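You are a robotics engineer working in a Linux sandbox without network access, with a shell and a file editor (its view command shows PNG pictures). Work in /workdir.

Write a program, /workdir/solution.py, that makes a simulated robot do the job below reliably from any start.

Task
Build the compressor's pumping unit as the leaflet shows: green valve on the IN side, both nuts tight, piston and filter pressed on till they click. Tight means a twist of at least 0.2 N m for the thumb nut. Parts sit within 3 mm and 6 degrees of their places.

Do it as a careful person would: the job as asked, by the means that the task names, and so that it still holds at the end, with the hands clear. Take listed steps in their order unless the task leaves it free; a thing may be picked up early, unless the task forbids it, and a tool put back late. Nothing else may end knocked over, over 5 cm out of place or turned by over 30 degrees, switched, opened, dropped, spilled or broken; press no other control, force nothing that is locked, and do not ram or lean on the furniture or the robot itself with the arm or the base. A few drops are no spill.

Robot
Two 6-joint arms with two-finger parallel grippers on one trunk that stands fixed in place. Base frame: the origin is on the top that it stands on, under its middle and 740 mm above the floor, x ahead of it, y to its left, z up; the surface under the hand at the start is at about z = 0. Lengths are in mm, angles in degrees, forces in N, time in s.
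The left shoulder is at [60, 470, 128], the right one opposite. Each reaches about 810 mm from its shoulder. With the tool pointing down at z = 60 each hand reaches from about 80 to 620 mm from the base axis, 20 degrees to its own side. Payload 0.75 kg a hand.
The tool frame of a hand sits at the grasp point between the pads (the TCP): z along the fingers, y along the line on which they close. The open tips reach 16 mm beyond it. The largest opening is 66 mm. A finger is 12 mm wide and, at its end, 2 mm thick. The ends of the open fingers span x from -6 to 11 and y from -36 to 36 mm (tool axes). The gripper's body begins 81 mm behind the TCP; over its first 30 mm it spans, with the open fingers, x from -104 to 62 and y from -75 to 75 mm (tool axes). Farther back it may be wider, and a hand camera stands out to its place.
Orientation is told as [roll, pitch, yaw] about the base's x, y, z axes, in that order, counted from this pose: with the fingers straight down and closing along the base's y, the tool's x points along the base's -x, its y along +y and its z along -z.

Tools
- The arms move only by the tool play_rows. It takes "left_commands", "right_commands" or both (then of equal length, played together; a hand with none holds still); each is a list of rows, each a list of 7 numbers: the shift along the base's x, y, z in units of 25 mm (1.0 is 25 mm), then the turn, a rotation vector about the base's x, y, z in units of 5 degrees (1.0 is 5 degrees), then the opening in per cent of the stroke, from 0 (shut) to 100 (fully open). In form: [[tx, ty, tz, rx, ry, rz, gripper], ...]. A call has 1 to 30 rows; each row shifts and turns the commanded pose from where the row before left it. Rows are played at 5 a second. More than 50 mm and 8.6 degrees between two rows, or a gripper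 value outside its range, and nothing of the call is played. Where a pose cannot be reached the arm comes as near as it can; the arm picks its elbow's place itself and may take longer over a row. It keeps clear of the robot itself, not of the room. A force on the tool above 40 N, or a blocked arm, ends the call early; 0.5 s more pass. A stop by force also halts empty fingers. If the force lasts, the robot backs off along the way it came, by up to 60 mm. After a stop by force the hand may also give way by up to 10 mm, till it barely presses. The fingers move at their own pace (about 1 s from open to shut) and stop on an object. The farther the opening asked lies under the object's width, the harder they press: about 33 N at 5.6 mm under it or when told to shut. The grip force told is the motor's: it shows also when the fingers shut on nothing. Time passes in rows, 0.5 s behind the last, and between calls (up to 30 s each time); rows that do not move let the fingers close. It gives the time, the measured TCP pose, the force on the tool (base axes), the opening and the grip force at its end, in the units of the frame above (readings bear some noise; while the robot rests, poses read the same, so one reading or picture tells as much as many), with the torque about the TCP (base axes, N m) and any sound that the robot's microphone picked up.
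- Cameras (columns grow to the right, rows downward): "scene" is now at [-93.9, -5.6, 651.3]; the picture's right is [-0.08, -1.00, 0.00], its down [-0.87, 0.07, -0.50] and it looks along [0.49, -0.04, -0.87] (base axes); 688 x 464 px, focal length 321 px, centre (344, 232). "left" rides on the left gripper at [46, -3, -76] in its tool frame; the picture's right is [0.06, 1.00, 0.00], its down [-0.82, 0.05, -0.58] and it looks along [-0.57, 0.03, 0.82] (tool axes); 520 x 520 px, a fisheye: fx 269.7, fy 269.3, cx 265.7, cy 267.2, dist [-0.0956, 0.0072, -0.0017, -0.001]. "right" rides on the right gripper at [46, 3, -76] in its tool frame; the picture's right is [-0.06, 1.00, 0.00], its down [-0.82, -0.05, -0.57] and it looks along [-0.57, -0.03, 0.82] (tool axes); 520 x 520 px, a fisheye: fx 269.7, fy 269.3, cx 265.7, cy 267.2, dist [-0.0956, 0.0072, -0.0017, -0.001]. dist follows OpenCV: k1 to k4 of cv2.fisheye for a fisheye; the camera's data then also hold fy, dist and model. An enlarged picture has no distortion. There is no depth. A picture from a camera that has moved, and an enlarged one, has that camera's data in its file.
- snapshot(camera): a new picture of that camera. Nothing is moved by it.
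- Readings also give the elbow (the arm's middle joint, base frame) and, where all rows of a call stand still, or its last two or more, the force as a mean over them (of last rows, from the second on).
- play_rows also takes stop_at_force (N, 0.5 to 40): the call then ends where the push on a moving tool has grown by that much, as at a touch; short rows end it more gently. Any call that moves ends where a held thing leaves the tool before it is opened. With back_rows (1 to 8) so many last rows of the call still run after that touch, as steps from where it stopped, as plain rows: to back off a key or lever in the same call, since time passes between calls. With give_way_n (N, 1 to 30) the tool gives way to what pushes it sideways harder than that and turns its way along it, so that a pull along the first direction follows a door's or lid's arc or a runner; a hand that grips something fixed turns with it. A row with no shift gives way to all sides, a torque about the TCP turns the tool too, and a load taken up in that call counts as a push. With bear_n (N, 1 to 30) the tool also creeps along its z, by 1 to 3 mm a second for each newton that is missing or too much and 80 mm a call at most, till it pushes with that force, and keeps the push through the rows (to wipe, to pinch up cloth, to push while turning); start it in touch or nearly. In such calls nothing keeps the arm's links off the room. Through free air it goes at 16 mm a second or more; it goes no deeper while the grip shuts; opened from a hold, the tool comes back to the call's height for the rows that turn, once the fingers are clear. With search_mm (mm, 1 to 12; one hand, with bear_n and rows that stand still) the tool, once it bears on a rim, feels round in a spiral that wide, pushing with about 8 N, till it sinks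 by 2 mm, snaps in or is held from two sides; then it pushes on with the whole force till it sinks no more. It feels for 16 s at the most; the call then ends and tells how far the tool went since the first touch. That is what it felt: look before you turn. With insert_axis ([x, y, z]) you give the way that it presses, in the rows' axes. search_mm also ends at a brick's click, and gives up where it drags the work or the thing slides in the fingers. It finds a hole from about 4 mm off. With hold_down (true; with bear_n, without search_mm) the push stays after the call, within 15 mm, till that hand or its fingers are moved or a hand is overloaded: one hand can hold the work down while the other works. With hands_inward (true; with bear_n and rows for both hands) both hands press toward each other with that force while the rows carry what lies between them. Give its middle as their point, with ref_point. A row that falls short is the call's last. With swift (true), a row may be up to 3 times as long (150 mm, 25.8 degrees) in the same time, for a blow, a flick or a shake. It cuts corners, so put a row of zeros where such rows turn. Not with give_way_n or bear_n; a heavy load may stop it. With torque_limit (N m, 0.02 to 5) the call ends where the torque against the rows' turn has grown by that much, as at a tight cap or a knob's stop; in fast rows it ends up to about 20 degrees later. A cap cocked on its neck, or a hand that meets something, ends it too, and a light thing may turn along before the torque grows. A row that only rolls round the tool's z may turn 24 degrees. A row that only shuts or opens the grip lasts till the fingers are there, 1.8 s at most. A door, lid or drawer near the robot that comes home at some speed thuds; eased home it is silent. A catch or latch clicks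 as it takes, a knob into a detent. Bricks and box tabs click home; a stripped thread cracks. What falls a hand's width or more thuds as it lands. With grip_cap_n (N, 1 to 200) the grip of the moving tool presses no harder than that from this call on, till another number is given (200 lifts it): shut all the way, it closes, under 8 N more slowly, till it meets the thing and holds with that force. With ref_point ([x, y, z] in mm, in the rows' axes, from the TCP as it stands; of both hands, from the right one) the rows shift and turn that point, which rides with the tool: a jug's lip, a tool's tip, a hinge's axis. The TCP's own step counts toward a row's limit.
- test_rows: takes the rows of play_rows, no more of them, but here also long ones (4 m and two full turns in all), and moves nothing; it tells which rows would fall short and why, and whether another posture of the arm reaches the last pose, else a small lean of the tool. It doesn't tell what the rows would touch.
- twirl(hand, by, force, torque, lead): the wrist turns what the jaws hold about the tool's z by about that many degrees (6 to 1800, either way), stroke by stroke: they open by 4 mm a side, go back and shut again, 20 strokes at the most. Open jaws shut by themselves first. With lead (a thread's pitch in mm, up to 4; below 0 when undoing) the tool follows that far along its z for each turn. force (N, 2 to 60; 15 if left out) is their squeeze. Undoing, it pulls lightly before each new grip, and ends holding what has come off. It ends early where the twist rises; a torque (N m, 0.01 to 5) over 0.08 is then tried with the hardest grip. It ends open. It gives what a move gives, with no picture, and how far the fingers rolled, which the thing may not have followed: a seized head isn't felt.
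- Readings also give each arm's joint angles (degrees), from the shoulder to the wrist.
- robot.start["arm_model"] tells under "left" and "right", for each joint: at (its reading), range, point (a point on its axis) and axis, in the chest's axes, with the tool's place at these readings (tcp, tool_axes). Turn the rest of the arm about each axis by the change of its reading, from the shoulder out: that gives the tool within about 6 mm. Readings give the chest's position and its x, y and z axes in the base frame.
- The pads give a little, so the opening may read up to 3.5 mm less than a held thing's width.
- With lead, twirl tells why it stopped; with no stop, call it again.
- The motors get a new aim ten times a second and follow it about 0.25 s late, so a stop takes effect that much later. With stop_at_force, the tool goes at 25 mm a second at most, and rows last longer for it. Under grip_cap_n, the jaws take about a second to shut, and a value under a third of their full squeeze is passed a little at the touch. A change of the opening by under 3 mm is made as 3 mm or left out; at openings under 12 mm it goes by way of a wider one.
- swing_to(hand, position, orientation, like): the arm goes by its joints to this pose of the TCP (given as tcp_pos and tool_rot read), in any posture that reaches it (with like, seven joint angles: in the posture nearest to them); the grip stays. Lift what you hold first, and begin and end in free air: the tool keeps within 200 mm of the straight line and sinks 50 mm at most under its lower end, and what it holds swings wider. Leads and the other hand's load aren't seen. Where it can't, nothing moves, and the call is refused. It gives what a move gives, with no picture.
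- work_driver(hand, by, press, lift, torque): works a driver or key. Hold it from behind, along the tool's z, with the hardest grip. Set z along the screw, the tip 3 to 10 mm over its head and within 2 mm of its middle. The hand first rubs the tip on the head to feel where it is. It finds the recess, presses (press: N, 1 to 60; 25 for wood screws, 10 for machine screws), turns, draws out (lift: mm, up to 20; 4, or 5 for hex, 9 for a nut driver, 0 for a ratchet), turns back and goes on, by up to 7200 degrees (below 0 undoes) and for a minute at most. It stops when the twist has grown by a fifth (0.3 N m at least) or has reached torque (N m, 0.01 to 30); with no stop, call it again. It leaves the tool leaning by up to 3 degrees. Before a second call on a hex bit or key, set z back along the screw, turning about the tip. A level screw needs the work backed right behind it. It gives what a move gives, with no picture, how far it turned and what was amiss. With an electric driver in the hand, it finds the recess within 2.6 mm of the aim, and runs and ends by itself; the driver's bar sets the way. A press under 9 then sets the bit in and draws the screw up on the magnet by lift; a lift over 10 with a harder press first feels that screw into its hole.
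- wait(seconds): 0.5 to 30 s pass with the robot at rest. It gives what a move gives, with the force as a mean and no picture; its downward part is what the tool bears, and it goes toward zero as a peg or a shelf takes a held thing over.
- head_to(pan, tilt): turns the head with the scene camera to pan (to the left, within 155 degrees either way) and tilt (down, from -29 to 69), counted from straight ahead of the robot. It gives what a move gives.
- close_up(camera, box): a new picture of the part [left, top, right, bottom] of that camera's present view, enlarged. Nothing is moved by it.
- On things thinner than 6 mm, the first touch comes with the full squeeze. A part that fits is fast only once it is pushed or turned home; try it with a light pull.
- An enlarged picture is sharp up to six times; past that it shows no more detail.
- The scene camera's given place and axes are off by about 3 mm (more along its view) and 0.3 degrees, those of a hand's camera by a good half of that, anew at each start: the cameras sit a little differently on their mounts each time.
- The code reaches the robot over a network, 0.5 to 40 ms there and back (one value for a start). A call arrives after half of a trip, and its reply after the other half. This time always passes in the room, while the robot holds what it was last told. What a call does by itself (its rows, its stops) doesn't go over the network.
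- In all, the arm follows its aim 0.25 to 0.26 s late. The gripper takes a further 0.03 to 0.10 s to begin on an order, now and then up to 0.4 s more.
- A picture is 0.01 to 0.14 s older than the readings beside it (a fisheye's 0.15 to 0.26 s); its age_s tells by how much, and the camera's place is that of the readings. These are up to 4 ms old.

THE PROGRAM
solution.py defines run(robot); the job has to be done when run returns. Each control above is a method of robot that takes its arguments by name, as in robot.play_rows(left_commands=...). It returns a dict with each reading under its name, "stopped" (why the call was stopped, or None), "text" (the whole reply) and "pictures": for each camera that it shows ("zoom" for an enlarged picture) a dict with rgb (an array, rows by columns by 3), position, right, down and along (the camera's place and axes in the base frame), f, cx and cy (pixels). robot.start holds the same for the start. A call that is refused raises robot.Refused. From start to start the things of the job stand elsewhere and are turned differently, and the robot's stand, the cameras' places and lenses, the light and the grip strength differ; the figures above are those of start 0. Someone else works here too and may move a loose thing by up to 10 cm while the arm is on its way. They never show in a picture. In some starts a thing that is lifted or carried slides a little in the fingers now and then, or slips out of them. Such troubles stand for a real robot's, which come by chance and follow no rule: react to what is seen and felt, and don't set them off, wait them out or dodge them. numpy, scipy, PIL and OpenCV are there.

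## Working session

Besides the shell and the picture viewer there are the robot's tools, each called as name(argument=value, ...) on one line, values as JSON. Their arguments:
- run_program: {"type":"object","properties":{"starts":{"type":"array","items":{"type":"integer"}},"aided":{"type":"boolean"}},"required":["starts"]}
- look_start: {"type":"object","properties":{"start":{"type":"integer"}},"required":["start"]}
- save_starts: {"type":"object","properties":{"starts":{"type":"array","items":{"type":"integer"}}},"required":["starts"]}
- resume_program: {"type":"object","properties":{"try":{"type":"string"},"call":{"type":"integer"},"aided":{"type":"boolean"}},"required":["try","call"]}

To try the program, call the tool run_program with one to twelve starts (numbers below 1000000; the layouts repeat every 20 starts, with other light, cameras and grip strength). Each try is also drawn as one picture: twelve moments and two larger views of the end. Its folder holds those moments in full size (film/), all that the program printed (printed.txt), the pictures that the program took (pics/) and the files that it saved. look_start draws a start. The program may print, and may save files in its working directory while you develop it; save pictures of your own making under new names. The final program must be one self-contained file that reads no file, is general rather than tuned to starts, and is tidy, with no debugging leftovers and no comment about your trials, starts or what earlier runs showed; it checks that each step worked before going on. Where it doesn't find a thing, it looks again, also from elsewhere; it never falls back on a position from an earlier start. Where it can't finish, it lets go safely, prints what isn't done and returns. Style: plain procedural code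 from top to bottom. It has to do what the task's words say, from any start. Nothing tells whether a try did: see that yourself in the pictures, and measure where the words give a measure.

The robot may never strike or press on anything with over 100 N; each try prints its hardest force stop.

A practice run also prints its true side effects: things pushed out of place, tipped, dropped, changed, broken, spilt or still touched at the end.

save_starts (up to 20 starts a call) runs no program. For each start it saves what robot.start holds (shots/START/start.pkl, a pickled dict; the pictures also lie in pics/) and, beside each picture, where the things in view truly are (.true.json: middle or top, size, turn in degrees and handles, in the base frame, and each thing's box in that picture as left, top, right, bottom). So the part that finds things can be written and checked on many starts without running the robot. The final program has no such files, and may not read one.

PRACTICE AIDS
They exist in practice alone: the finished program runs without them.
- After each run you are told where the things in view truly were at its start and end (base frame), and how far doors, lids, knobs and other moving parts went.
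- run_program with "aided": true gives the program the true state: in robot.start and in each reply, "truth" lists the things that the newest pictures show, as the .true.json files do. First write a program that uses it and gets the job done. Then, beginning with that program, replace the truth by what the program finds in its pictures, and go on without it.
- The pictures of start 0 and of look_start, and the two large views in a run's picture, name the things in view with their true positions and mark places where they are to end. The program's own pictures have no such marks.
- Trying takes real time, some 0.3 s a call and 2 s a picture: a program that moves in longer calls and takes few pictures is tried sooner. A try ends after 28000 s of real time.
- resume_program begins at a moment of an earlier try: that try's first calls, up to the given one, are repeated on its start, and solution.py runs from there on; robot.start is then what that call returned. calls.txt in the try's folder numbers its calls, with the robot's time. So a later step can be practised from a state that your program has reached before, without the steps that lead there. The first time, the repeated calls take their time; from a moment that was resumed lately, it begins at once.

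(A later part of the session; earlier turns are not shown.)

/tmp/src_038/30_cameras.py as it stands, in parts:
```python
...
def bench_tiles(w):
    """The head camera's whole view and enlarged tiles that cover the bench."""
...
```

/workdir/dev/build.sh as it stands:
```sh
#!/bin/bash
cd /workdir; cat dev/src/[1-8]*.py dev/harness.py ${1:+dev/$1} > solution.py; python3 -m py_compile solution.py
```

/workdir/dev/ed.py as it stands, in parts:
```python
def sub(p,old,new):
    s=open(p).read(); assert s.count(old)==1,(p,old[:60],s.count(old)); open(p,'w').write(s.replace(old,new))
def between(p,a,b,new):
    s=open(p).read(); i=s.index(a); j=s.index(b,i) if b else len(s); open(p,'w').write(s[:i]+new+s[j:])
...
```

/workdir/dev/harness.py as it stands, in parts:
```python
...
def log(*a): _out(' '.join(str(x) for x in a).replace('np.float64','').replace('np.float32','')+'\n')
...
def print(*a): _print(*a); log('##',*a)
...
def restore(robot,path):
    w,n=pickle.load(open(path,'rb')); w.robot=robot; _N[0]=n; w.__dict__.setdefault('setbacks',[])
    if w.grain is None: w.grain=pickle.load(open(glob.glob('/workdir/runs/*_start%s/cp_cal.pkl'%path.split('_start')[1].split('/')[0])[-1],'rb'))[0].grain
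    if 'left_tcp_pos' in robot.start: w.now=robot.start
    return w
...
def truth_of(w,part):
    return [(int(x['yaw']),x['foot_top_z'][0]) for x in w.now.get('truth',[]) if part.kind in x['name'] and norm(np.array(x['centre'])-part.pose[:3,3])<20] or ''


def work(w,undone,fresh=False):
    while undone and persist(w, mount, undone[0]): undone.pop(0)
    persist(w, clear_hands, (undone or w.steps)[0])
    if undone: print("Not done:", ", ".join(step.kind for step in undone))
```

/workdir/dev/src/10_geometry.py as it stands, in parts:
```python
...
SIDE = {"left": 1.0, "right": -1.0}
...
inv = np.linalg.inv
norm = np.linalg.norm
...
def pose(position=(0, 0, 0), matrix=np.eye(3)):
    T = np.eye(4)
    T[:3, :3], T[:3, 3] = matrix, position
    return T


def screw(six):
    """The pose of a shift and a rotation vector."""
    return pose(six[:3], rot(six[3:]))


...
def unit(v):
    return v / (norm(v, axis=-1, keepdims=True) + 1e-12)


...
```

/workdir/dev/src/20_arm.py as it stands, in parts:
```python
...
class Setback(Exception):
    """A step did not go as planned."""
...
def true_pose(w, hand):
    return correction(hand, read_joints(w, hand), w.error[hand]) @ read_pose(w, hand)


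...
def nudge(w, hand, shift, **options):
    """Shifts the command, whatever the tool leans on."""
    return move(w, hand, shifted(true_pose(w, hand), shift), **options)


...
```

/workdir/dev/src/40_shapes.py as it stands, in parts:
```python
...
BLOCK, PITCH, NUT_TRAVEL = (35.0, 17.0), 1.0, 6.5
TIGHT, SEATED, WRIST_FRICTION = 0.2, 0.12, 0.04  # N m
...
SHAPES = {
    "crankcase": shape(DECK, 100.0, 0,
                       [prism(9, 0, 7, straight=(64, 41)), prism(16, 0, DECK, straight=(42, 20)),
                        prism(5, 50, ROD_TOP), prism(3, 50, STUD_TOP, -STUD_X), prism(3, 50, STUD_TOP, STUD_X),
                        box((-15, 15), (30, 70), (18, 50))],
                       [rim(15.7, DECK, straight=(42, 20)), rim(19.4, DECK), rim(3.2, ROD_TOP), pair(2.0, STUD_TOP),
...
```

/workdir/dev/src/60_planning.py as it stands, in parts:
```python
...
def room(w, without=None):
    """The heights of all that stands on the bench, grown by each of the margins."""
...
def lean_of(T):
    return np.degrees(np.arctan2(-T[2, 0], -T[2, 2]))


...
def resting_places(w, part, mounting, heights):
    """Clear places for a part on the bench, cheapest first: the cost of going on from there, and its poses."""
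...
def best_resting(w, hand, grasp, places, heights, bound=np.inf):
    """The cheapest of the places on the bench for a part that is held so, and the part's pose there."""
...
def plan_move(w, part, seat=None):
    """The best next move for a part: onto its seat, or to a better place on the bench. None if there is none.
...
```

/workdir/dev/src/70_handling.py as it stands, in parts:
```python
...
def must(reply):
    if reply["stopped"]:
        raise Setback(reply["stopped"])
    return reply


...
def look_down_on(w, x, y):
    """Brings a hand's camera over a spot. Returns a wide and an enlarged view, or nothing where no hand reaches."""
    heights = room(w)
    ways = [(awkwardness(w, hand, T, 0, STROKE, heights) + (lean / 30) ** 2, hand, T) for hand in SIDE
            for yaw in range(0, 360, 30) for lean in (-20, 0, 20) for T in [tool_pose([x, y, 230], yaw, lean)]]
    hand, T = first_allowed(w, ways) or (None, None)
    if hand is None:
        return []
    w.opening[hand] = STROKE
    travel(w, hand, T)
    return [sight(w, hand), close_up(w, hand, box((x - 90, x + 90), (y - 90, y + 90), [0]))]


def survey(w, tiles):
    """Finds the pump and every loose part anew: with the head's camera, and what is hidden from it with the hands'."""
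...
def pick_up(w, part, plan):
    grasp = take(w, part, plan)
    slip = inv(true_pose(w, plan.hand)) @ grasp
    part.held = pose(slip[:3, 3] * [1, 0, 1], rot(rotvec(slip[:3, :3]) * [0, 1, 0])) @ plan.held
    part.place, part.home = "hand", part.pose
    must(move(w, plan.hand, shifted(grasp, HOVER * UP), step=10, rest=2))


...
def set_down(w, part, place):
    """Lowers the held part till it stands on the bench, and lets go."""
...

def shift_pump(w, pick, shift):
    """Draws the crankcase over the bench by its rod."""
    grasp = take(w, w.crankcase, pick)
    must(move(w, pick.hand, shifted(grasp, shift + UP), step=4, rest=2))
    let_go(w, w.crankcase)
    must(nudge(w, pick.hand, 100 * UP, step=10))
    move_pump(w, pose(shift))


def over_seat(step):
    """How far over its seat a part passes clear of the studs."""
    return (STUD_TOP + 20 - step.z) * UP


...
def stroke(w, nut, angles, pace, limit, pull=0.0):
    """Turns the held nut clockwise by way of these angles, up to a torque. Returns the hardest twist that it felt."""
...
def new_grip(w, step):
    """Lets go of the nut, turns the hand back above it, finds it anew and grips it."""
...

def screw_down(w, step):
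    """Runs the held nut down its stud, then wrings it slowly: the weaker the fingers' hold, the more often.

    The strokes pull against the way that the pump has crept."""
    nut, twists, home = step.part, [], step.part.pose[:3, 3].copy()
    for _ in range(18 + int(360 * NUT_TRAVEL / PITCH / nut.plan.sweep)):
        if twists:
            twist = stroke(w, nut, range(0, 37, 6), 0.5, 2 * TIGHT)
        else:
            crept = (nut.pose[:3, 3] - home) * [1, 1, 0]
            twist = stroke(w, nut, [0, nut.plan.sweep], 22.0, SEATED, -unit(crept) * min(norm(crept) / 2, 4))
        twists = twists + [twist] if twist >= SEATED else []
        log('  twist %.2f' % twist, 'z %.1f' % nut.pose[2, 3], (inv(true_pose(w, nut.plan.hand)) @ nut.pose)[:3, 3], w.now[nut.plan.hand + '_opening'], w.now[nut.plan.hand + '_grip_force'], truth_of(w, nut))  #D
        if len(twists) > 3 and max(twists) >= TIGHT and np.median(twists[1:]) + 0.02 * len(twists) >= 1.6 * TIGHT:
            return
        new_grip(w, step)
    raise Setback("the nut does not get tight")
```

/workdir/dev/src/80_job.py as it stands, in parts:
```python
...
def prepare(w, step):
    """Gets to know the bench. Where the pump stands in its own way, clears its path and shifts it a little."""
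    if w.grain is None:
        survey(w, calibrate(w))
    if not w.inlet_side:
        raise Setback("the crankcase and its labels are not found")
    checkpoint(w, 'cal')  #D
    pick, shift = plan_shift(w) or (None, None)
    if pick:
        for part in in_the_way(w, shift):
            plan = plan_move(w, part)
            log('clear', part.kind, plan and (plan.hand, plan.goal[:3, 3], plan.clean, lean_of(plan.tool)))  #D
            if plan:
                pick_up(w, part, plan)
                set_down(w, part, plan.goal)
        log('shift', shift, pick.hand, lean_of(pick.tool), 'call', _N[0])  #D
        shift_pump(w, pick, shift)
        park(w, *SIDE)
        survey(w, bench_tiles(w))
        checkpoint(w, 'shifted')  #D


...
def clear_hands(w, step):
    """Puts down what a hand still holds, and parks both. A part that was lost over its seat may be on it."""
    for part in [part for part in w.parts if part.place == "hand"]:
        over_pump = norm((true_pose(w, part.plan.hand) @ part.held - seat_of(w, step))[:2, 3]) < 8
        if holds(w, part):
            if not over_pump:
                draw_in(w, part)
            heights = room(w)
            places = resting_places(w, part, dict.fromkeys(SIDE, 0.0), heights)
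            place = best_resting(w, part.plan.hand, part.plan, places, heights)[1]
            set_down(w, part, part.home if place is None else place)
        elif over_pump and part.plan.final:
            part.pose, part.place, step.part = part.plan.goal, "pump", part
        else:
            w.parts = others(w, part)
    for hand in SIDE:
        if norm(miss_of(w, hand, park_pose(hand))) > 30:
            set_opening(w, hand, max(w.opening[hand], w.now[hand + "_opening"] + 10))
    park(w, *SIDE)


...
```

```bash
cd /workdir; cat dev/src/30_cameras.py dev/src/50_edges.py dev/src/55_calibrate.py
```

```text
# ---------------------------------------------------------------- cameras

MAP_CORNER, MAP_SIZE = np.array([-130, -620]), (740, 1240)


def view_of(w, camera, picture):
    """A picture with its camera's true pose."""
    u, _, v = np.linalg.svd(np.column_stack([picture[k] for k in ("right", "down", "along")]))
    given = pose(picture["position"], u @ v)
    view = SimpleNamespace(rgb=picture["rgb"], given=given, pose=given, dist=picture.get("dist"),
                           focal=np.array([picture["f"], picture.get("fy", picture["f"])]),
                           centre=np.array([picture["cx"], picture["cy"]]) - 0.5, hand=None)
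    if camera in SIDE:
        view.hand, view.joints, view.opening = camera, read_joints(w, camera), w.now[camera + "_opening"]
        w.camera_on_tool.setdefault(camera, inv(read_pose(w, camera)) @ given)
        view.read_tool = given @ inv(w.camera_on_tool[camera])
        set_true_pose(w, view)
    else:
        view.pose = tweaked(given, w.error["scene"])
    return view


def set_true_pose(w, view):
    error = w.error[view.hand]
    fix = correction(view.hand, view.joints, error)
    view.pose, view.tool = fix @ view.given @ screw(error[12:]), fix @ view.read_tool


def project(view, points):
    p = (np.asarray(points, float) - view.pose[:3, 3]) @ view.pose[:3, :3]
    if view.dist is None:
        return view.centre + view.focal * p[..., :2] / np.maximum(p[..., 2:], 1e-3)
    r = norm(p[..., :2], axis=-1, keepdims=True) + 1e-9
    theta = np.arctan2(r, p[..., 2:])
    bent = theta * np.polyval([*view.dist[::-1], 1], np.minimum(theta, 1.3) ** 2)
    return view.centre + view.focal * p[..., :2] * bent / r


def in_picture(view, pixels, margin=2):
    height, width = view.rgb.shape[:2]
    inside = np.all((pixels >= margin) & (pixels <= np.array([width, height]) - 1 - margin), axis=-1)
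    if view.dist is not None:
        inside &= norm(pixels - view.centre, axis=-1) < 252 - margin
    return inside


def snapshot(w, camera):
    w.wide[camera] = view_of(w, camera, call(w, "snapshot", camera=camera)["pictures"][camera])
    return w.wide[camera]


def wide_view(w, camera):
    """The camera's whole view as it stands now, without a new picture."""
    view = SimpleNamespace(**vars(w.wide[camera]))
    if camera in SIDE:
        view.pose = true_pose(w, camera) @ w.camera_on_tool[camera] @ screw(w.error[camera][12:])
    return view


def close_up(w, camera, points, margin=0.0):
    """An enlarged picture that takes in these points and a margin of pixels round them."""
    view = wide_view(w, camera)
    pixels, size = project(view, points), np.array(view.rgb.shape[1::-1])
    if camera in SIDE:
        offset = pixels - view.centre
        pixels = view.centre + unit(offset) * np.minimum(norm(offset, axis=1, keepdims=True), 200)
    low = np.clip(pixels.min(0) - margin, 0, size - 20)
    high = np.clip(pixels.max(0) + margin, low + 20, size)
    reply = call(w, "close_up", camera=camera, box=[int(v) for v in (*low, *high)])
    return view_of(w, camera, reply["pictures"]["zoom"])


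def flatten(views):
    """Lays pictures from one place onto the bench, all as bright as the first; a pixel is a mm, rows run along x."""
    x, y = np.meshgrid(*(MAP_CORNER[k] + np.arange(MAP_SIZE[k]) for k in (0, 1)), indexing="ij")
    grid = np.dstack([x, y, 0 * x])
    rgb, seen = np.zeros((*MAP_SIZE, 3), np.float32), np.zeros(MAP_SIZE, bool)
    for view in views:
        pixels = project(view, grid).astype(np.float32)
        inside, image = in_picture(view, pixels), cv2.remap(view.rgb, pixels, None, cv2.INTER_LINEAR)
        gain = np.median((rgb[inside & seen] + 1) / (image[inside & seen] + 1.0), axis=0) if seen.any() else 1
        rgb[inside] = gain * image[inside]
        seen |= inside
    eye = views[0].pose[:3, 3]
    if views[0].hand:
        seen &= np.hypot(x - eye[0], y - eye[1]) < 1.3 * eye[2]
    return SimpleNamespace(rgb=rgb, seen=seen, eye=eye)


def bench_tiles(w):
    """The head camera's whole view and enlarged tiles that cover the bench."""
    view = snapshot(w, "scene")
    outline = project(view, [[x, y, 0] for x in (-90, 570) for y in (-540, 540)])
    size = np.array(view.rgb.shape[1::-1])
    low, high = np.maximum(outline.min(0), 0), np.minimum(outline.max(0), size)
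    tile = (high - low) / [3, 2]
    tiles = [view]
    for cell in np.ndindex(3, 2):
        box = [*np.maximum(low + tile * cell - 3, 0), *np.minimum(low + tile * cell + tile + 3, size)]
        reply = call(w, "close_up", camera="scene", box=[int(v) for v in box])
        tiles.append(view_of(w, "scene", reply["pictures"]["zoom"]))
    return tiles


# ---------------------------------------------------------------- calibration on the wood's grain

ERROR_SPREAD = np.array([2, 0.7, 0.7, 3, 2, 3] + [4, 4, 4, 0.4, 0.4, 0.5] + [1.5, 1.5, 3, 0.2, 0.2, 0.2])


def blur(image, sigma):
    return cv2.GaussianBlur(image, (0, 0), sigma)


def tones(rgb):
    """Log brightness, redness against blue, and greenness against both."""
    r, g, b = np.moveaxis(np.log(rgb.astype(np.float32) + 4), -1, 0)
    return np.dstack([(r + g + b) / 3, r - b, g - (r + b) / 2])


def wood_tone(tone, seen):
    light = seen & (tone[..., 0] > np.median(tone[seen, 0]) - 0.5)
    return np.median(tone[light], axis=0)


def grain(flat):
    """The fine pattern of the bare wood in a flattened picture, and where that wood is."""
    tone = tones(flat.rgb)
    off = blur(tone, 1.5) - wood_tone(tone, flat.seen)
    wood = flat.seen & (off[..., 0] > -0.8) & (abs(off[..., 1]) < 0.2) & (abs(off[..., 2]) < 0.08)
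    wood = cv2.erode(wood.astype(np.uint8), np.ones((7, 7))).astype(np.float32)
    fine, coarse = (blur(tone[..., 0] * wood, s) / (blur(wood, s) + 1e-3) for s in (1.5, 6))
    return np.clip(fine - coarse, -0.08, 0.08) * wood, wood


def grain_matches(w, view, reach):
    """Pairs of bench points: where a patch seems to lie in the view, and where it lies on the map."""
    (pattern, wood), (known, known_wood) = grain(flatten([view])), w.grain
    half, pairs = 28, []
    for i in range(half + reach, MAP_SIZE[0] - half - reach, 20):
        for j in range(half + reach, MAP_SIZE[1] - half - reach, 20):
            patch = np.s_[i - half:i + half + 1, j - half:j + half + 1]
            if wood[patch].mean() < 0.6 or known_wood[patch].mean() < 0.6:
                continue
            area = known[i - half - reach:i + half + reach + 1, j - half - reach:j + half + reach + 1]
            score = cv2.matchTemplate(area, pattern[patch], cv2.TM_CCOEFF_NORMED)
            a, b = np.unravel_index(score.argmax(), score.shape)
            if score[a, b] > 0.4 and 0 < min(a, b) and max(a, b) < 2 * reach:
                shift = [a + peak_offset(*score[a - 1:a + 2, b]), b + peak_offset(*score[a, b - 1:b + 2])]
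                pairs.append([[i, j], np.add([i, j], shift) - reach])
    return np.array(pairs, float).reshape(-1, 2, 2) + MAP_CORNER


def peak_offset(before, at, after):
    return 0.5 * (before - after) / np.minimum(before - 2 * at + after, -1e-9)


def bench_points(eye, points, tweak):
    """Where the rays from an eye to points on the bench land after a tweak of its pose."""
    rays, origin = (points - eye) @ rot(tweak[3:]).T, eye + tweak[:3]
    return (origin - rays * origin[2] / rays[:, 2:])[:, :2]


def tweaked(T, tweak):
    return pose(T[:3, 3] + tweak[:3], rot(tweak[3:]) @ T[:3, :3])


def locate_camera(w, view, reaches):
    """A sighting: a hand camera's pose by the grain, and how it hangs on the head camera's. Or None."""
    moved = SimpleNamespace(**vars(view))
    for reach in reaches:
        pairs = grain_matches(w, moved, reach)
        if len(pairs) < 15:
            return None
        eye, points = moved.pose[:3, 3], np.column_stack([pairs[:, 0], np.zeros(len(pairs))])

        def misses(tweak):
            return ((bench_points(eye, points, tweak) - pairs[:, 1]) * [1, 0.5]).ravel()

        fit = least_squares(misses, np.zeros(6), loss="soft_l1")
        fit = least_squares(misses, fit.x, loss="cauchy", f_scale=1.0 if reach > 10 else 0.3)
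        moved.pose = tweaked(moved.pose, fit.x)
    if np.median(abs(fit.fun)) > 0.4:
        return None
    own, head = (np.column_stack([(bench_points(e, points, 0.01 * k) - points[:, :2]).ravel() for k in np.eye(6)])
                 for e in (eye, w.wide["scene"].pose[:3, 3]))
    return SimpleNamespace(view=view, found=moved.pose, by_head=np.linalg.lstsq(own, head)[0])


def error_misses(w, hand, error, head_tweak=np.zeros(6), newest=1.0):
    """How badly a set of errors explains an arm's sightings, in standard deviations."""
    out = [error / ERROR_SPREAD]
    for sighting in w.sightings[hand]:
        T = correction(hand, sighting.view.joints, error) @ sighting.view.given @ screw(error[12:])
        miss = np.r_[T[:3, 3] - sighting.found[:3, 3], rotvec(T[:3, :3] @ sighting.found[:3, :3].T)]
        weight = newest if sighting is w.sightings[hand][-1] else 1.0
        out.append(weight * (miss - sighting.by_head @ head_tweak) / np.repeat([0.35, 0.08], 3))
    if hand in w.mount:
        out.append((error[12:15] - w.mount[hand]) / 0.02)
    return np.concatenate(out)


def sight(w, hand):
    """Takes a wide picture, improves the arm's calibration by it, and returns it."""
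    view = snapshot(w, hand)
    sighting = locate_camera(w, view, (36, 6, 3) if len(w.sightings[hand]) < 4 else (8, 3))
    if sighting:
        w.sightings[hand].append(sighting)
        w.error[hand] = least_squares(lambda error: error_misses(w, hand, error, newest=2.0), w.error[hand],
                                      loss="soft_l1", f_scale=3, max_nfev=8).x
        set_true_pose(w, view)
    return view


def fit_head_camera(w, tiles):
    """Fits the head camera's own error together with both arms', and redraws the map."""
    def misses(x):
        return np.r_[error_misses(w, "left", x[:18], x[36:]), error_misses(w, "right", x[18:36], x[36:]),
                     x[36:] / np.repeat([3.0, 0.3], 3)]

    x = least_squares(misses, np.r_[w.error["left"], w.error["right"], np.zeros(6)], loss="soft_l1",
                      f_scale=3, max_nfev=10).x
    w.error.update(left=x[:18], right=x[18:36], scene=x[36:])
    for sighting in w.sightings["left"] + w.sightings["right"]:
        sighting.found = tweaked(sighting.found, sighting.by_head @ x[36:])
    for tile in tiles:
        tile.pose = tweaked(tile.given, x[36:])
    w.grain = grain(flatten(tiles))


# ---------------------------------------------------------------- fitting shapes to a picture's edges


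def visible_edges(view, things, blockers=()):
    """Points and directions of the edges of (shape, pose) pairs that the view shows."""
    eye, edges, solids = view.pose[:3, 3], [], []
    for part, T in things:
        lines, local_eye = [part.rims], apply(inv(T), eye)
        for radius, low, high, x in part.walls:
            dx, dy = local_eye[:2] - [x, 0]
            spread = np.arccos(min(1.0, radius / np.hypot(dx, dy)))
            for a in np.arctan2(dy, dx) + np.array([-spread, spread]) if spread > 0.8 else []:
                ends = np.array([[x + radius * np.cos(a), radius * np.sin(a), z] for z in (low, high)])
                lines.append(trace(ends, int(np.clip((high - low) / 3, 3, 25))))
        lines = np.vstack(lines)
        edges.append(np.hstack([apply(T, lines[:, :3]), lines[:, 3:] @ T[:3, :3].T]))
        solids += placed_solids(part.solids, T)
    edges = np.vstack(edges)
    fingers = [hull(apply(view.tool, lump)) for lump in finger_lumps(view.opening)] if view.hand else []
    points = edges[:, :3]
    clear = ~hidden(points, eye, solids, -0.4) & ~hidden(points, eye, [*blockers, *fingers], 1.0)
    return edges[clear & in_picture(view, project(view, points), 6)]


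def edges_in_picture(view, edges, frame):
    """Each edge's pixel, the ways along and across it, and how far a screw in the frame moves it across."""
    points = edges[:, :3]
    pixels = project(view, points)
    along = unit(project(view, points + 0.1 * edges[:, 3:]) - pixels)
    across = along[:, ::-1] * [1, -1]
    moved = [project(view, apply(frame @ screw(0.05 * k) @ inv(frame), points)) for k in np.eye(6)]
    return pixels, along, across, np.column_stack([((to - pixels) * across).sum(1) / 0.05 for to in moved])


def edge_profiles(view, edges, frame, reach):
    """Edge strength across each edge, by half pixels, and how a screw in the frame moves the edge."""
    if not hasattr(view, "smooth"):
        image = view.rgb.astype(np.float32)
        view.smooth, view.level = blur(image, 0.9), blur(image.mean(2), 3) + 15
    pixels, along, across, slope = edges_in_picture(view, edges, frame)
    offsets = np.arange(-2 * reach - 1, 2 * reach + 2) / 2
    grid = (pixels[:, None] + offsets[:, None] * across[:, None]).astype(np.float32)
    colour = np.mean([cv2.remap(view.smooth, grid + np.float32(d * along[:, None]), None, cv2.INTER_LINEAR,
                                borderMode=cv2.BORDER_REPLICATE) for d in (-1.5, 0, 1.5)], axis=0)
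    level = cv2.remap(view.level, grid, None, cv2.INTER_LINEAR, borderMode=cv2.BORDER_REPLICATE)
    return norm(colour[:, 2:] - colour[:, :-2], axis=2) / level[:, 1:-1], slope


def edge_peaks(strength):
    """The strength, from 0 to 1, of the local peaks in each profile, and where they lie in pixels."""
    before, at, after = strength[:, :-2], strength[:, 1:-1], strength[:, 2:]
    peak = np.where((at > before) & (at >= after), np.clip((at - 0.025) / 0.1, 0, 1) ** 0.5, 0)
    middle = at.shape[1] // 2
    return peak, (np.arange(at.shape[1]) - middle + np.clip(peak_offset(before, at, after), -1, 1)) / 2


def fit_edges(view, edges, frame, spread):
    """Moves the edges by a screw in the frame, of about this spread, till they lie on the picture's.

    Returns the motion and the share of the edges that the picture confirms."""
    if len(edges) < 20:
        return np.eye(4), 0.0
    spread, x = np.asarray(spread, float) + 1e-6, np.zeros(6)
    scale = np.median(norm(project(view, edges[:, :3] + view.pose[:3, 0]) - project(view, edges[:, :3]), axis=1))
    rows, random = np.arange(len(edges)), np.random.default_rng(0)

    def measure(reach):
        T = frame @ screw(x) @ inv(frame)
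        moved = np.hstack([apply(T, edges[:, :3]), edges[:, 3:] @ T[:3, :3].T])
        strength, slope = edge_profiles(view, moved, frame, reach)
        return *edge_peaks(strength), slope

    widest = np.percentile(norm(measure(2)[2] * spread, axis=1), 90)
    for share, softness in ((1.3, 0.3), (0.5, 0.22), (0.2, 0.15)):
        peak, _, slope = measure(int(np.clip(3 * share * widest, 6, 90)))
        sigma = 2 * max(softness * scale, 0.12 * share * widest, 0.8)
        field = np.minimum(gaussian_filter1d(peak, sigma, mode="constant") * sigma * 2.5, 1.0)
        trials = np.vstack([np.zeros(6), random.normal(size=(2500, 6)) * spread * share])
        index = np.rint(2 * trials @ slope.T).astype(int) + field.shape[1] // 2
        score = field[rows, np.clip(index, 0, field.shape[1] - 1)].mean(1)
        x = x + trials[np.argmax(score - 0.004 * (((x + trials) / spread) ** 2).sum(1))]
    for gate in np.maximum(np.array([0.5, 0.35, 0.25, 0.2, 0.2]) * scale, [2.0, 1.5, 1.2, 1.0, 1.0]):
        peak, where, slope = measure(int(3 * gate) + 2)
        pull = peak * np.exp(-0.5 * (where / gate) ** 2)
        best = pull.argmax(1)
        weight, miss = pull[rows, best], where[rows, best]
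        normal = slope.T * weight / (2 * gate) ** 2
        x = x + np.linalg.solve(normal @ slope + np.diag(spread ** -2), normal @ miss - x / spread ** 2)
    return frame @ screw(x) @ inv(frame), float(np.mean(weight > 0.25))


def refit(view, things, frame, spread, blockers=()):
    """Fits (shape, pose) pairs to a view as one body, from near by, then from farther off. Returns as fit_edges does."""
    fits = []
    for widening in (1, 3):
        total = np.eye(4)
        for scale in (widening, 0.35):
            edges = visible_edges(view, [(form, total @ T) for form, T in things], blockers)
            motion, share = fit_edges(view, edges, frame, scale * np.array(spread))
            total = motion @ total
        fits.append((total, share - 0.02 * widening))
        if share > 0.85:
            break
    total = max(fits, key=lambda fit: fit[1])[0]; T = things[0][1]  #D
    keep(view, visible_edges(view, [(form, total @ T) for form, T in things], blockers)); log('  fit', [k for k in SHAPES if SHAPES[k] is things[0][0]][0], (total @ T - T)[:3, 3], rotvec(total[:3, :3]), [round(f[1], 2) for f in fits], len(edges))  #D
    return max(fits, key=lambda fit: fit[1])


# ---------------------------------------------------------------- calibration

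TOUR = [((280, 330, 200), 0, 0), ((290, 150, 230), -90, 20), ((170, 210, 200), -150, 0),
        ((230, 70, 230), -60, -10), ((250, 290, 130), 20, 0)]


def park_pose(hand):
    return tool_pose([260, 470 * SIDE[hand], 290], 0)


def measure_mount(w, hand):
    """Finds the camera's place on the hand from the outline of the open fingers."""
    edges = []
    for side in (-1, 1):
        tip, root = (finger_corners(section, w.now[hand + "_opening"], side) for section in FINGER[:2])
        upper = tip + 0.55 * (root - tip)
        edges += [trace([upper[3], tip[3]], 25), trace([tip[2], tip[0]], 14), trace([tip[0], upper[0]], 25)]
    edges = np.vstack(edges)
    view = close_up(w, hand, apply(true_pose(w, hand), edges[edges[:, 2] > 2, :3]), 8)
    view.pose = inv(view.tool) @ view.pose
    motion, share = fit_edges(view, edges[in_picture(view, project(view, edges[:, :3]), 6)], np.eye(4),
                              [2, 2, 3, 0, 0, 0])
    if share > 0.85:
        w.mount[hand] = w.error[hand][12:15] - motion[:3, 3] @ view.pose[:3, :3]


def calibrate(w):
    """Maps the bench, then has each hand look at it from several postures. Returns the map's tiles."""
    for hand in SIDE:
        move(w, hand, park_pose(hand))
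    call(w, "head_to", pan=0, tilt=62)
    tiles = bench_tiles(w)
    w.grain = grain(flatten(tiles))
    for hand, s in SIDE.items():
        for (x, y, z), yaw, lean in TOUR:
            move(w, hand, *(tool_pose([x, s * y, h], s * yaw, lean) for h in (max(z, 210), z)), rest=2)
            sight(w, hand)
            if hand not in w.mount and len(w.sightings[hand]) >= 3:
                measure_mount(w, hand)
        move(w, hand, shifted(true_pose(w, hand), 100 * UP), park_pose(hand))
    fit_head_camera(w, tiles)
    return tiles


def new_world(robot):
    w = SimpleNamespace(robot=robot, now=robot.start, opening={hand: STROKE for hand in SIDE},
                        error={"left": np.zeros(18), "right": np.zeros(18), "scene": np.zeros(6)},
                        turning={hand: np.zeros(6) for hand in SIDE},
                        sightings={hand: [] for hand in SIDE}, mount={}, camera_on_tool={}, wide={},
                        grain=None, parts=[], crankcase=None, inlet_side=0, easel=[], clutter=np.zeros(MAP_SIZE, bool),
                        refuted=[], setbacks=[], clicks=0)
    for camera, picture in robot.start["pictures"].items():
        w.wide[camera] = view_of(w, camera, picture)
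    return w
```

```bash
cd /workdir; cat dev/src/57_finding.py; cat dev/expG.py; cat dev/brief.sh; cat dev/mc.py; ls runs | tail -20
```

```text
# ---------------------------------------------------------------- finding things by colour and outline

COATS = {"crankcase": [("blue", lump) for lump in SHAPES["crankcase"].lumps[:2]],
         "piston": [("grey", prism(15.65, 0, 26)), ("white", prism(15, 26, 28))],
         "head": [("grey", prism(9, 0, 22, straight=BLOCK)), ("white", prism(8, 22, 24, straight=BLOCK))],
         "filter": [("black", prism(15, 0, 14)), ("gold", prism(15, 14, 36)), ("black", prism(15, 36, 43))],
         **{kind: [(colour, SHAPES[kind].lumps[0])] for kind, colour in (
             ("liner", "grey"), ("finned cylinder", "black"), ("valve plate", "gold"), ("spacer", "black"),
             ("nut", "gold"))},
         **{colour + " valve": [(colour, prism(8, 0, 19.5)), ("white", prism(5.2, 19.5, 20))]
            for colour in ("green", "red")}}


def colours(flat):
    """How surely, from 0 to 1, each pixel of a flattened picture has each colour, judged against the wood near it."""
    tone = blur(tones(flat.rgb), 0.7)
    ground = usual = wood_tone(tone, flat.seen)
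    for tolerance in ([1.2, 0.22, 0.08], [0.5, 0.1, 0.05]):
        wood = (flat.seen & np.all(abs(tone - ground) < tolerance, axis=2)).astype(np.float32)[..., None]
        sums = cv2.resize(np.dstack([tone * wood, wood]), None, fx=0.1, fy=0.1, interpolation=cv2.INTER_AREA)
        sums = cv2.resize(blur(sums, 3.5) + 0.01 * blur(sums, 15), MAP_SIZE[::-1]) + 1e-4 * np.r_[usual, 1]
        ground = sums[..., :3] / sums[..., 3:]
    light, red, green = np.moveaxis(tone - ground, -1, 0)

    def ramp(value, low, high):
        return (np.clip((value - low) / (high - low), 0, 1) * flat.seen).astype(np.float32)

    plain = ramp(abs(green), 0.3, 0.2) * ramp(red, -0.8, -0.65)
    black = ramp(light + red, -0.4, -0.8) * ramp(red, 0.4, 0.2) * plain
    return {"black": black, "grey": np.maximum(black, ramp(red, -0.04, -0.13) * plain),
            "white": ramp(red, -0.08, -0.18) * ramp(light, -0.6, -0.35) * plain,
            "gold": ramp(red, 0.25, 0.45) * ramp(green, 0.03, 0.1),
            "blue": ramp(red, -0.55, -0.75) * ramp(green, 0.3, 0.2),
            "green": ramp(green, 0.12, 0.3) * ramp(red, 0.5, 0.25),
            "red": ramp(green, -0.1, -0.25) * ramp(red, 0.2, 0.5)}


def disc(radius):
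    return cv2.getStructuringElement(cv2.MORPH_ELLIPSE, (2 * int(radius) + 1,) * 2)


def cast(eye, lump):
    """The corners of a lump as the eye sees them against the bench."""
    return bench_points(eye, np.minimum(lump, [np.inf, np.inf, eye[2] - 15]), np.zeros(6))


def fill(image, points, value):
    cv2.fillConvexPoly(image, cv2.convexHull(np.rint(16 * points[:, ::-1]).astype(np.int32)), value, shift=4)


def blank(paints, eye, lumps, margin):
    """Wipes out what these lumps cover."""
    covered = np.zeros(MAP_SIZE, np.uint8)
    for lump in lumps:
        fill(covered, cast(eye, lump) - MAP_CORNER, 1)
    covered = cv2.dilate(covered, disc(margin)) > 0
    for paint in paints.values():
        paint[covered] = 0


def blobs(paints, least):
    """The pixels of each patch that has any of these colours and at least this area."""
    mask = cv2.morphologyEx((np.max(paints, axis=0) > 0.5).astype(np.uint8), cv2.MORPH_CLOSE, disc(1))
    count, labels, stats, _ = cv2.connectedComponentsWithStats(cv2.morphologyEx(mask, cv2.MORPH_OPEN, disc(2)))
    return [np.argwhere(labels[top:top + height, left:left + width] == k) + [top, left]
            for k, (left, top, width, height, area) in enumerate(stats) if k and area >= least]


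def resting(kind, x, y, heading, tip=0):
    """A part's pose on the bench with its middle over x, y: standing, or tipped about its y axis."""
    form, R = SHAPES[kind], rot([0, 0, heading]) @ rot([0, tip, 0])
    lowest = (np.vstack(form.lumps) @ R[2]).min()
    return pose([x, y, -lowest] - R[:, 2] * [form.height / 2, form.height / 2, 0], R)


def lumps_at(kind, T):
    return [apply(T, lump) for lump in SHAPES[kind].lumps]


def middle_of(kind, T):
    return apply(T, [0, 0, SHAPES[kind].height / 2])


def overlap(paints, eye, kind, T, reach):
    """Slides a part's picture over the colours, up to reach. Returns the best overlap and the pose there."""
    coats = sorted(((colour, apply(T, lump)) for colour, lump in COATS[kind]),
                   key=lambda coat: -norm(coat[1].mean(0) - eye))
    outlines = [cast(eye, lump) - MAP_CORNER for _, lump in coats]
    low = np.floor(np.vstack(outlines).min(0)).astype(int) - 7
    size = np.ceil(np.vstack(outlines).max(0)).astype(int) + 8 - low
    drawn = np.zeros(size, np.uint8)
    for k, points in enumerate(outlines):
        fill(drawn, points - low, k + 1)
    cells = np.ix_(*(np.clip(np.arange(-reach, size[k] + reach) + low[k], 0, MAP_SIZE[k] - 1) for k in (0, 1)))
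    near = [paints[colour][cells] for colour, _ in coats]
    halo = (cv2.dilate(drawn, disc(6)) > 0) & (drawn == 0)
    hits = sum(cv2.matchTemplate(paint, np.float32(drawn == k + 1), cv2.TM_CCORR) for k, paint in enumerate(near))
    score = hits / (np.sum(drawn > 0) + 2 * cv2.matchTemplate(np.max(near, axis=0), np.float32(halo), cv2.TM_CCORR))
    shift = np.array(np.unravel_index(score.argmax(), score.shape)) - reach
    return score.max(), shifted(T, np.r_[shift * (1 - middle_of(kind, T)[2] / eye[2]), 0])


def match(paints, eye, kind, blob, tip, headings):
    """The best overlap of a standing or tipped part with a patch, and the pose that gives it."""
    form = SHAPES[kind]
    x, y = eye[:2] + (blob.mean(0) + MAP_CORNER - eye[:2]) * (1 - form.height / 2 / eye[2])
    reach = int(np.clip((np.ptp(blob, axis=0).max() - form.width) / 2, 6, 50))
    _, T = max((overlap(paints, eye, kind, resting(kind, x, y, heading, tip), reach) for heading in headings),
               key=lambda tried: tried[0])
    middle = pose(middle_of(kind, T))
    return max((overlap(paints, eye, kind, middle @ screw([0, 0, 0, 0, 0, by]) @ inv(middle) @ T, 3)
                for by in (range(-9, 10, 3) if len(headings) > 1 else [0])), key=lambda tried: tried[0])


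def edge_fit(views, kind, T, blockers=()):
    """Fits a part on the bench to the edges in the view that shows it best. Returns its pose and their share."""
    form, corners = SHAPES[kind], np.vstack(lumps_at(kind, T))
    view = max(views, key=lambda view: in_picture(view, project(view, corners), 6).mean() * view.focal[0] ** 0.4)
    turns = not (form.round and abs(T[2, 2]) > 0.9)
    for spread in ([4, 4, 0.5, 0, 0, 4 * turns], [1, 1, 0.5, 0, 0, turns]):
        edges = visible_edges(view, [(form, T)], blockers)
        motion, share = fit_edges(view, edges, pose(middle_of(kind, T)), spread)
        T = motion @ T
    return T, share


def guesses(views, paints, kind, least):
    """Poses in which a part fits both the colours and the edges, each with how well it does."""
    eye, area = views[0].pose[:3, 3], SHAPES[kind].width * SHAPES[kind].length
    lying = [(90, range(first, first + 90, 15)) for first in range(0, 360, 90)]
    ways = [(0, [0]), *lying] if SHAPES[kind].round else [(0, range(0, 180, 15))]
    for blob in blobs([paints[colour] for colour, _ in COATS[kind]], 0.35 * area):
        for tip, headings in ways if len(blob) < 5 * area + 8000 else ():
            score, T = match(paints, eye, kind, blob, tip, headings)
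            if score > least:
                T, share = edge_fit(views, kind, T)
                yield SimpleNamespace(kind=kind, pose=T, place="bench", score=score, share=share,
                                      merit=score + share - 0.1 * (tip and kind != "filter"))


def identify(views, paints, wanted, refuted=()):
    """Finds parts of the wanted kinds, the surest first, and wipes them out of the colours.

    A guess counts for less where a closer look has refuted the like."""
    eye, wanted, found = views[0].pose[:3, 3], list(wanted), []
    for least in (1.55, 1.35):
        candidates = [guess for kind in set(wanted) for guess in guesses(views, paints, kind, 0.5)]
        for guess in candidates:
            guess.merit -= 0.2 * sum(kind == guess.kind and norm((T - guess.pose)[:3, 2:] * [20, 1]) < 10
                                     for kind, T in refuted)
        for part in sorted(candidates, key=lambda guess: -guess.merit):
            unclaimed = overlap(paints, eye, part.kind, part.pose, 3)[0] > part.score - 0.12
            if part.kind in wanted and unclaimed and part.share > 0.7 and part.merit > least:
                wanted.remove(part.kind)
                found.append(part)
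                blank(paints, eye, lumps_at(part.kind, part.pose), 2)
    return found


def easel_lumps(paints):
    """The leaning leaflet as steps, from its lower edge: the longest straight front of white on the far side."""
    white = cv2.morphologyEx(np.uint8(paints["white"] > 0.5), cv2.MORPH_CLOSE, disc(4))
    fronts = np.argwhere(white[1:] > white[:-1])
    x, y = (fronts[fronts[:, 0] > MAP_SIZE[0] / 2] + MAP_CORNER).T
    lines = [(np.convolve(np.bincount(np.int32(x - slope * y), minlength=9), np.ones(3), "same"), slope)
             for slope in np.linspace(-0.3, 0.3, 121)]
    votes, slope = max(lines, key=lambda line: line[0].max())
    if votes.max() < 150:
        return []
    on_line = y[abs(x - slope * y - votes.argmax() - 0.5) < 2.5]
    middle = np.argmax(np.convolve(np.bincount(on_line - MAP_CORNER[1], minlength=MAP_SIZE[1]), np.ones(415), "same"))
    middle += MAP_CORNER[1]
    T = pose([votes.argmax() + slope * middle, middle, 0], rot([0, 0, -np.degrees(np.arctan(slope))]))
    return [apply(T, box((z / 2 - 9, 200), (-218, 218), (0, z + 10))) for z in range(0, 270, 10)]


def robot_lumps():
    """The arms' feet and the mast, which leans back."""
    foot = [prism(108, 0, 22), prism(68, 0, 150), box((-200, 0), (-68, 68), (0, 75))]
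    return [lump + shoulder(hand) * [1, 1, 0] for hand in SIDE for lump in foot] + [
        prism(50, 0, 45), prism(38, 0, 105), prism(22, 0, 200, -12), prism(22, 0, 300, -42), prism(22, 0, 450, -75)]


def run(robot):
    w=new_world(robot); h='left'
    move(w,h,park_pose(h))
    for name,T in (('a',tool_pose([100,250,200],-90)),('b',tool_pose([30,250,200],-90)),('c',tool_pose([-40,260,200],-120))):
        start=read_pose(w,h)
        rows=rows_of(w,h,[start,*route(h,start,T)[2::4],T])
        r=robot.test_rows(left_commands=rows)
        _print(name,inverse(h,T),r['text'][:700])
    T=tool_pose([30,250,200],-90)
    try:
        r=robot.swing_to(hand=h,position=[30,250,200],orientation=[0,0,-90]); _print('swing',r['left_tcp_pos'],r['left_joint angles'],r['stopped'])
    except robot.Refused as e: _print('refused',e)
#!/bin/bash
# usage: brief.sh RUN [start]  -> one-line-per-event digest
for d in /workdir/runs/$1_start${2:-*}; do echo "--- $(basename $d): misses $(grep -c 'foot at' $d/log.txt) twists $(grep twist $d/log.txt | awk '$2>0.11{printf "%s ",$2}')"; grep -E "^##|>> " $d/log.txt | grep -v -E "torque grew|snap|Trouble" | cut -c1-150 | head -8; done
# which moved parts have no pick at all?
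from lib import *
exec(open('truthw.py').read())
L=pickle.load(open('layouts.pkl','rb')); rng=np.random.default_rng(int(sys.argv[1])); bad=0; N=int(sys.argv[2])
for n in range(N):
    s=int(rng.integers(20)); w=SimpleNamespace(setbacks=[],error={h:np.zeros(18) for h in SIDE}); parts_from_truth(w,L[s],s)
    order=[k for k,*_ in LEAFLET]; i=int(rng.choice([0,0,1,2,2,3,3,4,5,6,7,9,11])); k=order[i]
    part=[p for p in w.parts if p.kind==k][0]
    w.parts=[p for p in w.parts if p is part or p.kind not in order[:i] or p.kind==k]
    heights=room(w,part); p0=part.pose.copy()
    for _ in range(50):
        a=rng.uniform(0,2*np.pi); T=shifted(p0,rng.uniform(60,100)*np.array([np.cos(a),np.sin(a),0]))
        P=np.vstack(lumps_at(k,T)); 
        if clash(heights[8.0],np.vstack([P,T[:3,3]])*[1,1,0]+[0,0,1])<=0 and P[:,0].min()>-100: break
    else: continue
    part.pose=T; picks=picks_of(w,part,heights)
    if not picks or picks[0].cost>12: bad+=1; print(s,k,p0[:2,3].astype(int),'->',T[:2,3].astype(int),'easel %d'%w.easel[0][:,0].min(),'cost %.0f'%picks[0].cost if picks else 'NONE',flush=True)
print(bad,'of',N)
059_start96
059_start98
059_start99
060_start96
061_start96
062_start68
063_start100
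063_start101
063_start103
063_start104
063_start106
063_start109
063_start110
063_start111
063_start114
063_start115
063_start116
063_start117
064_start101
065_start0
```

```bash
cd /workdir; python3 - <<'E'
import glob,re
out=[]
for f in sorted(glob.glob('runs/0[456]*_start*/log.txt')):
    sweep=None;n=0;done=True
    for l in open(f):
        m=re.search(r'nut (left|right) leans.* True (\d+)',l)
        if m: sweep=int(m.group(2));n=0;done=False
        m=re.search(r'twist ([\d.]+)',l)
        if m and not done:
            n+=1
            if float(m.group(1))>=0.12: out.append((round((n-1)*sweep/360,1),sweep,f[5:17]));done=True
print(len(out),sorted(out)[:6],sorted(out)[-10:])
E
grep -n -E "nut|##|checkpoint" runs/063_start101/log.txt | cut -c1-170 | sed -n 1,45p; ls runs/063_start101 | head -30; cat dev/exp*.py | grep -c . ; ls dev
```

```text
69 [(5.3, 240, '063_start114'), (5.8, 105, '045_start44/'), (5.8, 105, '045_start57/'), (5.8, 105, '052_start61/'), (5.8, 105, '063_start117'), (5.8, 150, '045_start54/')] [(6.0, 120, '052_start76/'), (6.0, 120, '063_start104'), (6.0, 135, '045_start44/'), (6.0, 135, '052_start79/'), (6.0, 165, '045_start60/'), (6.0, 165, '059_start68/'), (6.0, 165, '062_start68/'), (6.0, 195, '059_start73/'), (6.0, 240, '045_start54/'), (6.7, 300, '063_start110')]
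3:survey cra[271  78] nut[300 -61] nut[ 375 -173] spa[ 434 -104] val[261 352] fin[395 223] hea[422 -11] fil[ 316 -258]L pis[425 365] red[ 393 -129] gre[ 204 -227] lin[ 90
4:== checkpoint cal call 39 t 78.2
19:== checkpoint 0 call 78 t 158.5
30:== checkpoint 1 call 104 t 196.4
42:== checkpoint 2 call 137 t 240.3
54:== checkpoint 3 call 169 t 284.5
71:== checkpoint 4 call 218 t 368.2
82:== checkpoint 5 call 245 t 415.3
94:== checkpoint 6 call 273 t 456.0
105:== checkpoint 7 call 300 t 500.2
114:## Trouble with the spacer: stopped in row 3 (right hand): the held thing left the tool; the commanded pose 
115:survey cra[271  79] nut[ 375 -173] nut[300 -61] fil[ 316 -258]L missing []
124:== checkpoint 8 call 349 t 566.5
125:nut left leans 5/5 cost 0.3/2.3 True 300  t 585.7 call 354
126:[44]  locate nut [-0.1  0.2  0.7] 0.99
130:## Trouble with the nut: stopped in row 5 (left hand): the held thing left the tool; the commanded pose i
131:survey cra[271  79] nut[ 375 -173] nut[359 -24] fil[ 316 -258]L missing []
132:nut left leans 5/5 cost 0.1/2.2 True 300  t 611.2 call 376
133:[45]  locate nut [0.1 0.4 0.8] 1.0
137:## Trouble with the nut: the pump is not where it was
138:[47]  fit nut [-0.1  0.4 -0.3] [ 0.3 -0.1  0. ] [0.97] 149
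140:survey cra[271  79] nut[240 -71] nut[ 375 -173] fil[ 316 -258]L missing []
141:nut left leans 5/5 cost 0.0/2.2 True 300  t 679.6 call 415
142:[48]  locate nut [0.3 0.3 0.5] 1.0
146:[50]  fit nut [-0.1 -1.  -3.3] [-0.6  0.1 -0. ] [0.97] 143
151:[51]  locate nut [-0.3 -1.2 -2.3] 0.71
154:[52]  locate nut [ 0.5  1.1 -2.5] 0.98
157:[53]  locate nut [ 0.  -0.2 -0.5] 0.99
160:[54]  locate nut [-0.4 -0.6  0.3] 0.99
163:[55]  locate nut [0.4 0.8 0.7] 0.99
166:[56]  locate nut [-0.   0.1  0.7] 0.98
169:[57]  locate nut [-0.3 -0.8  0.6] 0.99
172:[58]  locate nut [0.1 0.5 0.6] 0.99
175:[59]  locate nut [ 0.2 -0.2  0.8] 0.99
178:[60]  locate nut [ 0.  -0.1  0.7] 0.97
181:[61]  locate nut [0.3 0.7 0.5] 0.99
184:[62]  locate nut [-0.3 -0.6  0.7] 0.97
187:[63]  locate nut [-0.2 -0.3  0.7] 0.99
190:[64]  locate nut [0.2 0.6 0.7] 0.99
193:[65]  locate nut [-0.2 -0.2  0.7] 0.98
196:[66]  locate nut [ 0.1 -0.1  0.6] 0.97
199:[67]  locate nut [ 0.1 -0.1  0.7] 0.97
202:[68]  locate nut [-0.1  0.2  0.7] 0.98
205:[69]  locate nut [0.3 0.4 0.6] 1.0
208:[70]  locate nut [-0.2 -0.5  0.7] 0.98
calls.txt
cp_0.pkl
cp_1.pkl
cp_2.pkl
cp_3.pkl
cp_4.pkl
cp_5.pkl
cp_6.pkl
cp_7.pkl
cp_8.pkl
cp_cal.pkl
film
film.png
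fit000.jpg
fit001.jpg
fit002.jpg
fit003.jpg
fit004.jpg
fit005.jpg
fit006.jpg
fit007.jpg
fit008.jpg
fit009.jpg
fit010.jpg
fit011.jpg
fit012.jpg
fit013.jpg
fit014.jpg
fit015.jpg
fit016.jpg
459
all9.sh
an11.py
an9.py
an9b.py
an9c.py
an9d.py
an9e.py
base0.py
brief.sh
build.sh
bundle.py
drift.py
ed.py
exp1.py
exp10.py
exp11.py
exp12.py
exp13.py
exp14.py
exp15.py
exp16.py
exp17.py
exp18.py
exp19.py
exp2.py
exp20.py
exp3.py
exp4.py
exp5.py
exp6.py
exp7.py
exp8.py
exp9.py
expF.py
expG.py
final.sh
fitkin.py
fitkin2.py
fits.py
gen.py
harness.py
layouts.pkl
lib.py
mc.py
meas.py
pall.sh
sol_exp3.py
src
steps.py
t1.py
t10.py
t2.py
t3.py
t4.py
t5.py
t50.py
t56.py
t6.py
t7.py
t78.py
t8.py
t9.py
tblock.py
tex.py
tp2.py
tplan.py
truthw.py
tview.py
tview2.py
util.py
```

```bash
cd /workdir; cat dev/ed.py; cat dev/expF.py; python3 - <<'E'
exec(open('/workdir/dev/ed.py').read())
between(H,'def screw_down(w, step):','    raise Setback("the nut does not get tight")','''def turn_over(w, step):
    """Takes the held nut off its stud, and stands it on the bench the other way up, by quarter turns."""
    nut, step.part = step.part, None
    nut.place, nut.held = "hand", inv(true_pose(w, nut.plan.hand)) @ nut.pose
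    must(nudge(w, nut.plan.hand, over_seat(step), step=5))
    put_aside(w, nut)
    nut.pose = nut.pose @ screw([0, 0, SHAPES["nut"].height, 0, 180, 0])
    for _ in range(4):
        if nut.pose[2, 2] < 0.9:
            relocate(w, nut)


def screw_down(w, step):
    """Runs the held nut down its stud, then wrings it slowly: the weaker the fingers' hold, the more often.

    The strokes pull against the way that the pump has crept. A nut that is upside down finds no thread."""
    nut, twists, home = step.part, [], step.part.pose[:3, 3].copy()
    needed, idle = 360 * NUT_TRAVEL / PITCH, 0
    for _ in range(18 + int(needed / nut.plan.sweep)):
        if twists:
            twist = stroke(w, nut, range(0, 37, 6), 0.5, 2 * TIGHT)
        else:
            crept = (nut.pose[:3, 3] - home) * [1, 1, 0]
            twist = stroke(w, nut, [0, nut.plan.sweep], 22.0, SEATED, -unit(crept) * min(norm(crept) / 2, 4))
        twists, idle = (twists + [twist], 0) if twist >= SEATED else ([], idle + nut.plan.sweep)
        log('  twist %.2f' % twist, 'z %.1f' % nut.pose[2, 3], (inv(true_pose(w, nut.plan.hand)) @ nut.pose)[:3, 3], w.now[nut.plan.hand + '_opening'], w.now[nut.plan.hand + '_grip_force'], truth_of(w, nut))  #D
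        if len(twists) > 3 and max(twists) >= TIGHT and np.median(twists[1:]) + 0.02 * len(twists) >= 1.6 * TIGHT:
            return
        new_grip(w, step)
        if idle > 1.3 * needed:
            turn_over(w, step)
            break
''')
sub(H,'def shift_pump(w, pick, shift):','''def put_aside(w, part):
    """Sets the held part down on a clear place, or else where it came from."""
    heights = room(w)
    places = resting_places(w, part, dict.fromkeys(SIDE, 0.0), heights)
    place = best_resting(w, part.plan.hand, part.plan, places, heights)[1]
    set_down(w, part, part.home if place is None else place)


def relocate(w, part):
    """Moves a part on the bench to a better place away from the pump, if there is a way to."""
    plan = plan_move(w, part)
    log('relocate', part.kind, plan and (plan.hand, plan.goal[:3, 3], plan.goal[2, 2].round(), plan.clean, round(lean_of(plan.tool))))  #D
    if plan:
        pick_up(w, part, plan)
        set_down(w, part, plan.goal)


def shift_pump(w, pick, shift):''')
between(J,'            plan = plan_move(w, part)\n',"        log('shift'",'            relocate(w, part)\n')
between(J,'            heights = room(w)\n','        elif over_pump','            put_aside(w, part)\n')
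E
grep -n -A12 "^def prepare" dev/src/80_job.py; grep -n -B3 -A3 "does not get tight" dev/src/70_handling.py; sed -n 370,380p runs/063_start101/calls.txt | cut -c1-100
```

```text
def sub(p,old,new):
    s=open(p).read(); assert s.count(old)==1,(p,old[:60],s.count(old)); open(p,'w').write(s.replace(old,new))
def between(p,a,b,new):
    s=open(p).read(); i=s.index(a); j=s.index(b,i) if b else len(s); open(p,'w').write(s[:i]+new+s[j:])
D='/workdir/dev/src/'
G,A,C,S,E_,K,F,P,H,J=[D+n+'.py' for n in '10_geometry 20_arm 30_cameras 40_shapes 50_edges 55_calibrate 57_finding 60_planning 70_handling 80_job'.split()]
def run(robot):
    w=restore(robot,'/workdir/runs/052_start63/cp_cal.pkl')
    for kind,lean in (('piston',60),('liner',50),('green valve',70),('red valve',-55),('spacer',75)):
      try:
        part=[p for p in w.parts if p.kind==kind][0]; H=room(w,part)
        want=-20*np.sign(lean)*(abs(lean)>55)
        plan=min((p for p in picks_of(w,part,H) if p.clean),key=lambda p:p.cost+abs(lean_of(p.tool)-want)/5+strain(w,p.hand,p.tool@screw([0,0,0,0,-lean,0])))
        pick_up(w,part,plan); h=plan.hand
        T=shifted(plan.tool@screw([0,0,0,0,-lean,0]),30*UP); log(kind,lean_of(T))
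        move(w,h,shifted(T,30*UP),T,rest=2); set_opening(w,h,66); nudge(w,h,80*UP); part.place='bench'
      except Setback as e: log(e)
    park(w,*SIDE); survey(w,bench_tiles(w)); checkpoint(w,'toppled')
    work(w,w.steps[:9])
30:def prepare(w, step):
31-    """Gets to know the bench. Where the pump stands in its own way, clears its path and shifts it a little."""
32-    if w.grain is None:
33-        survey(w, calibrate(w))
34-    if not w.inlet_side:
35-        raise Setback("the crankcase and its labels are not found")
36-    checkpoint(w, 'cal')  #D
37-    pick, shift = plan_shift(w) or (None, None)
38-    if pick:
39-        for part in in_the_way(w, shift):
40-            relocate(w, part)
41-        log('shift', shift, pick.hand, lean_of(pick.tool), 'call', _N[0])  #D
42-        shift_pump(w, pick, shift)
483-        if idle > 1.3 * needed:
484-            turn_over(w, step)
485-            break
486:    raise Setback("the nut does not get tight")
370 611.3 s close_up
371 611.3 s close_up
372 611.4 s close_up
373 611.4 s close_up
374 611.4 s close_up
375 620.5 s test_rows
376 624.6 s test_rows
377 628.6 s play_rows
378 632.2 s play_rows
379 632.2 s snapshot
380 633.1 s close_up
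```

```bash
cd /workdir; cat > dev/expH.py <<'E'
def run(robot):
    w=restore(robot,'/workdir/runs/063_start101/cp_8.pkl')
    survey(w,bench_tiles(w))
    work(w,w.steps[9:])
E
dev/build.sh expH.py
```

```text
(no output)
```

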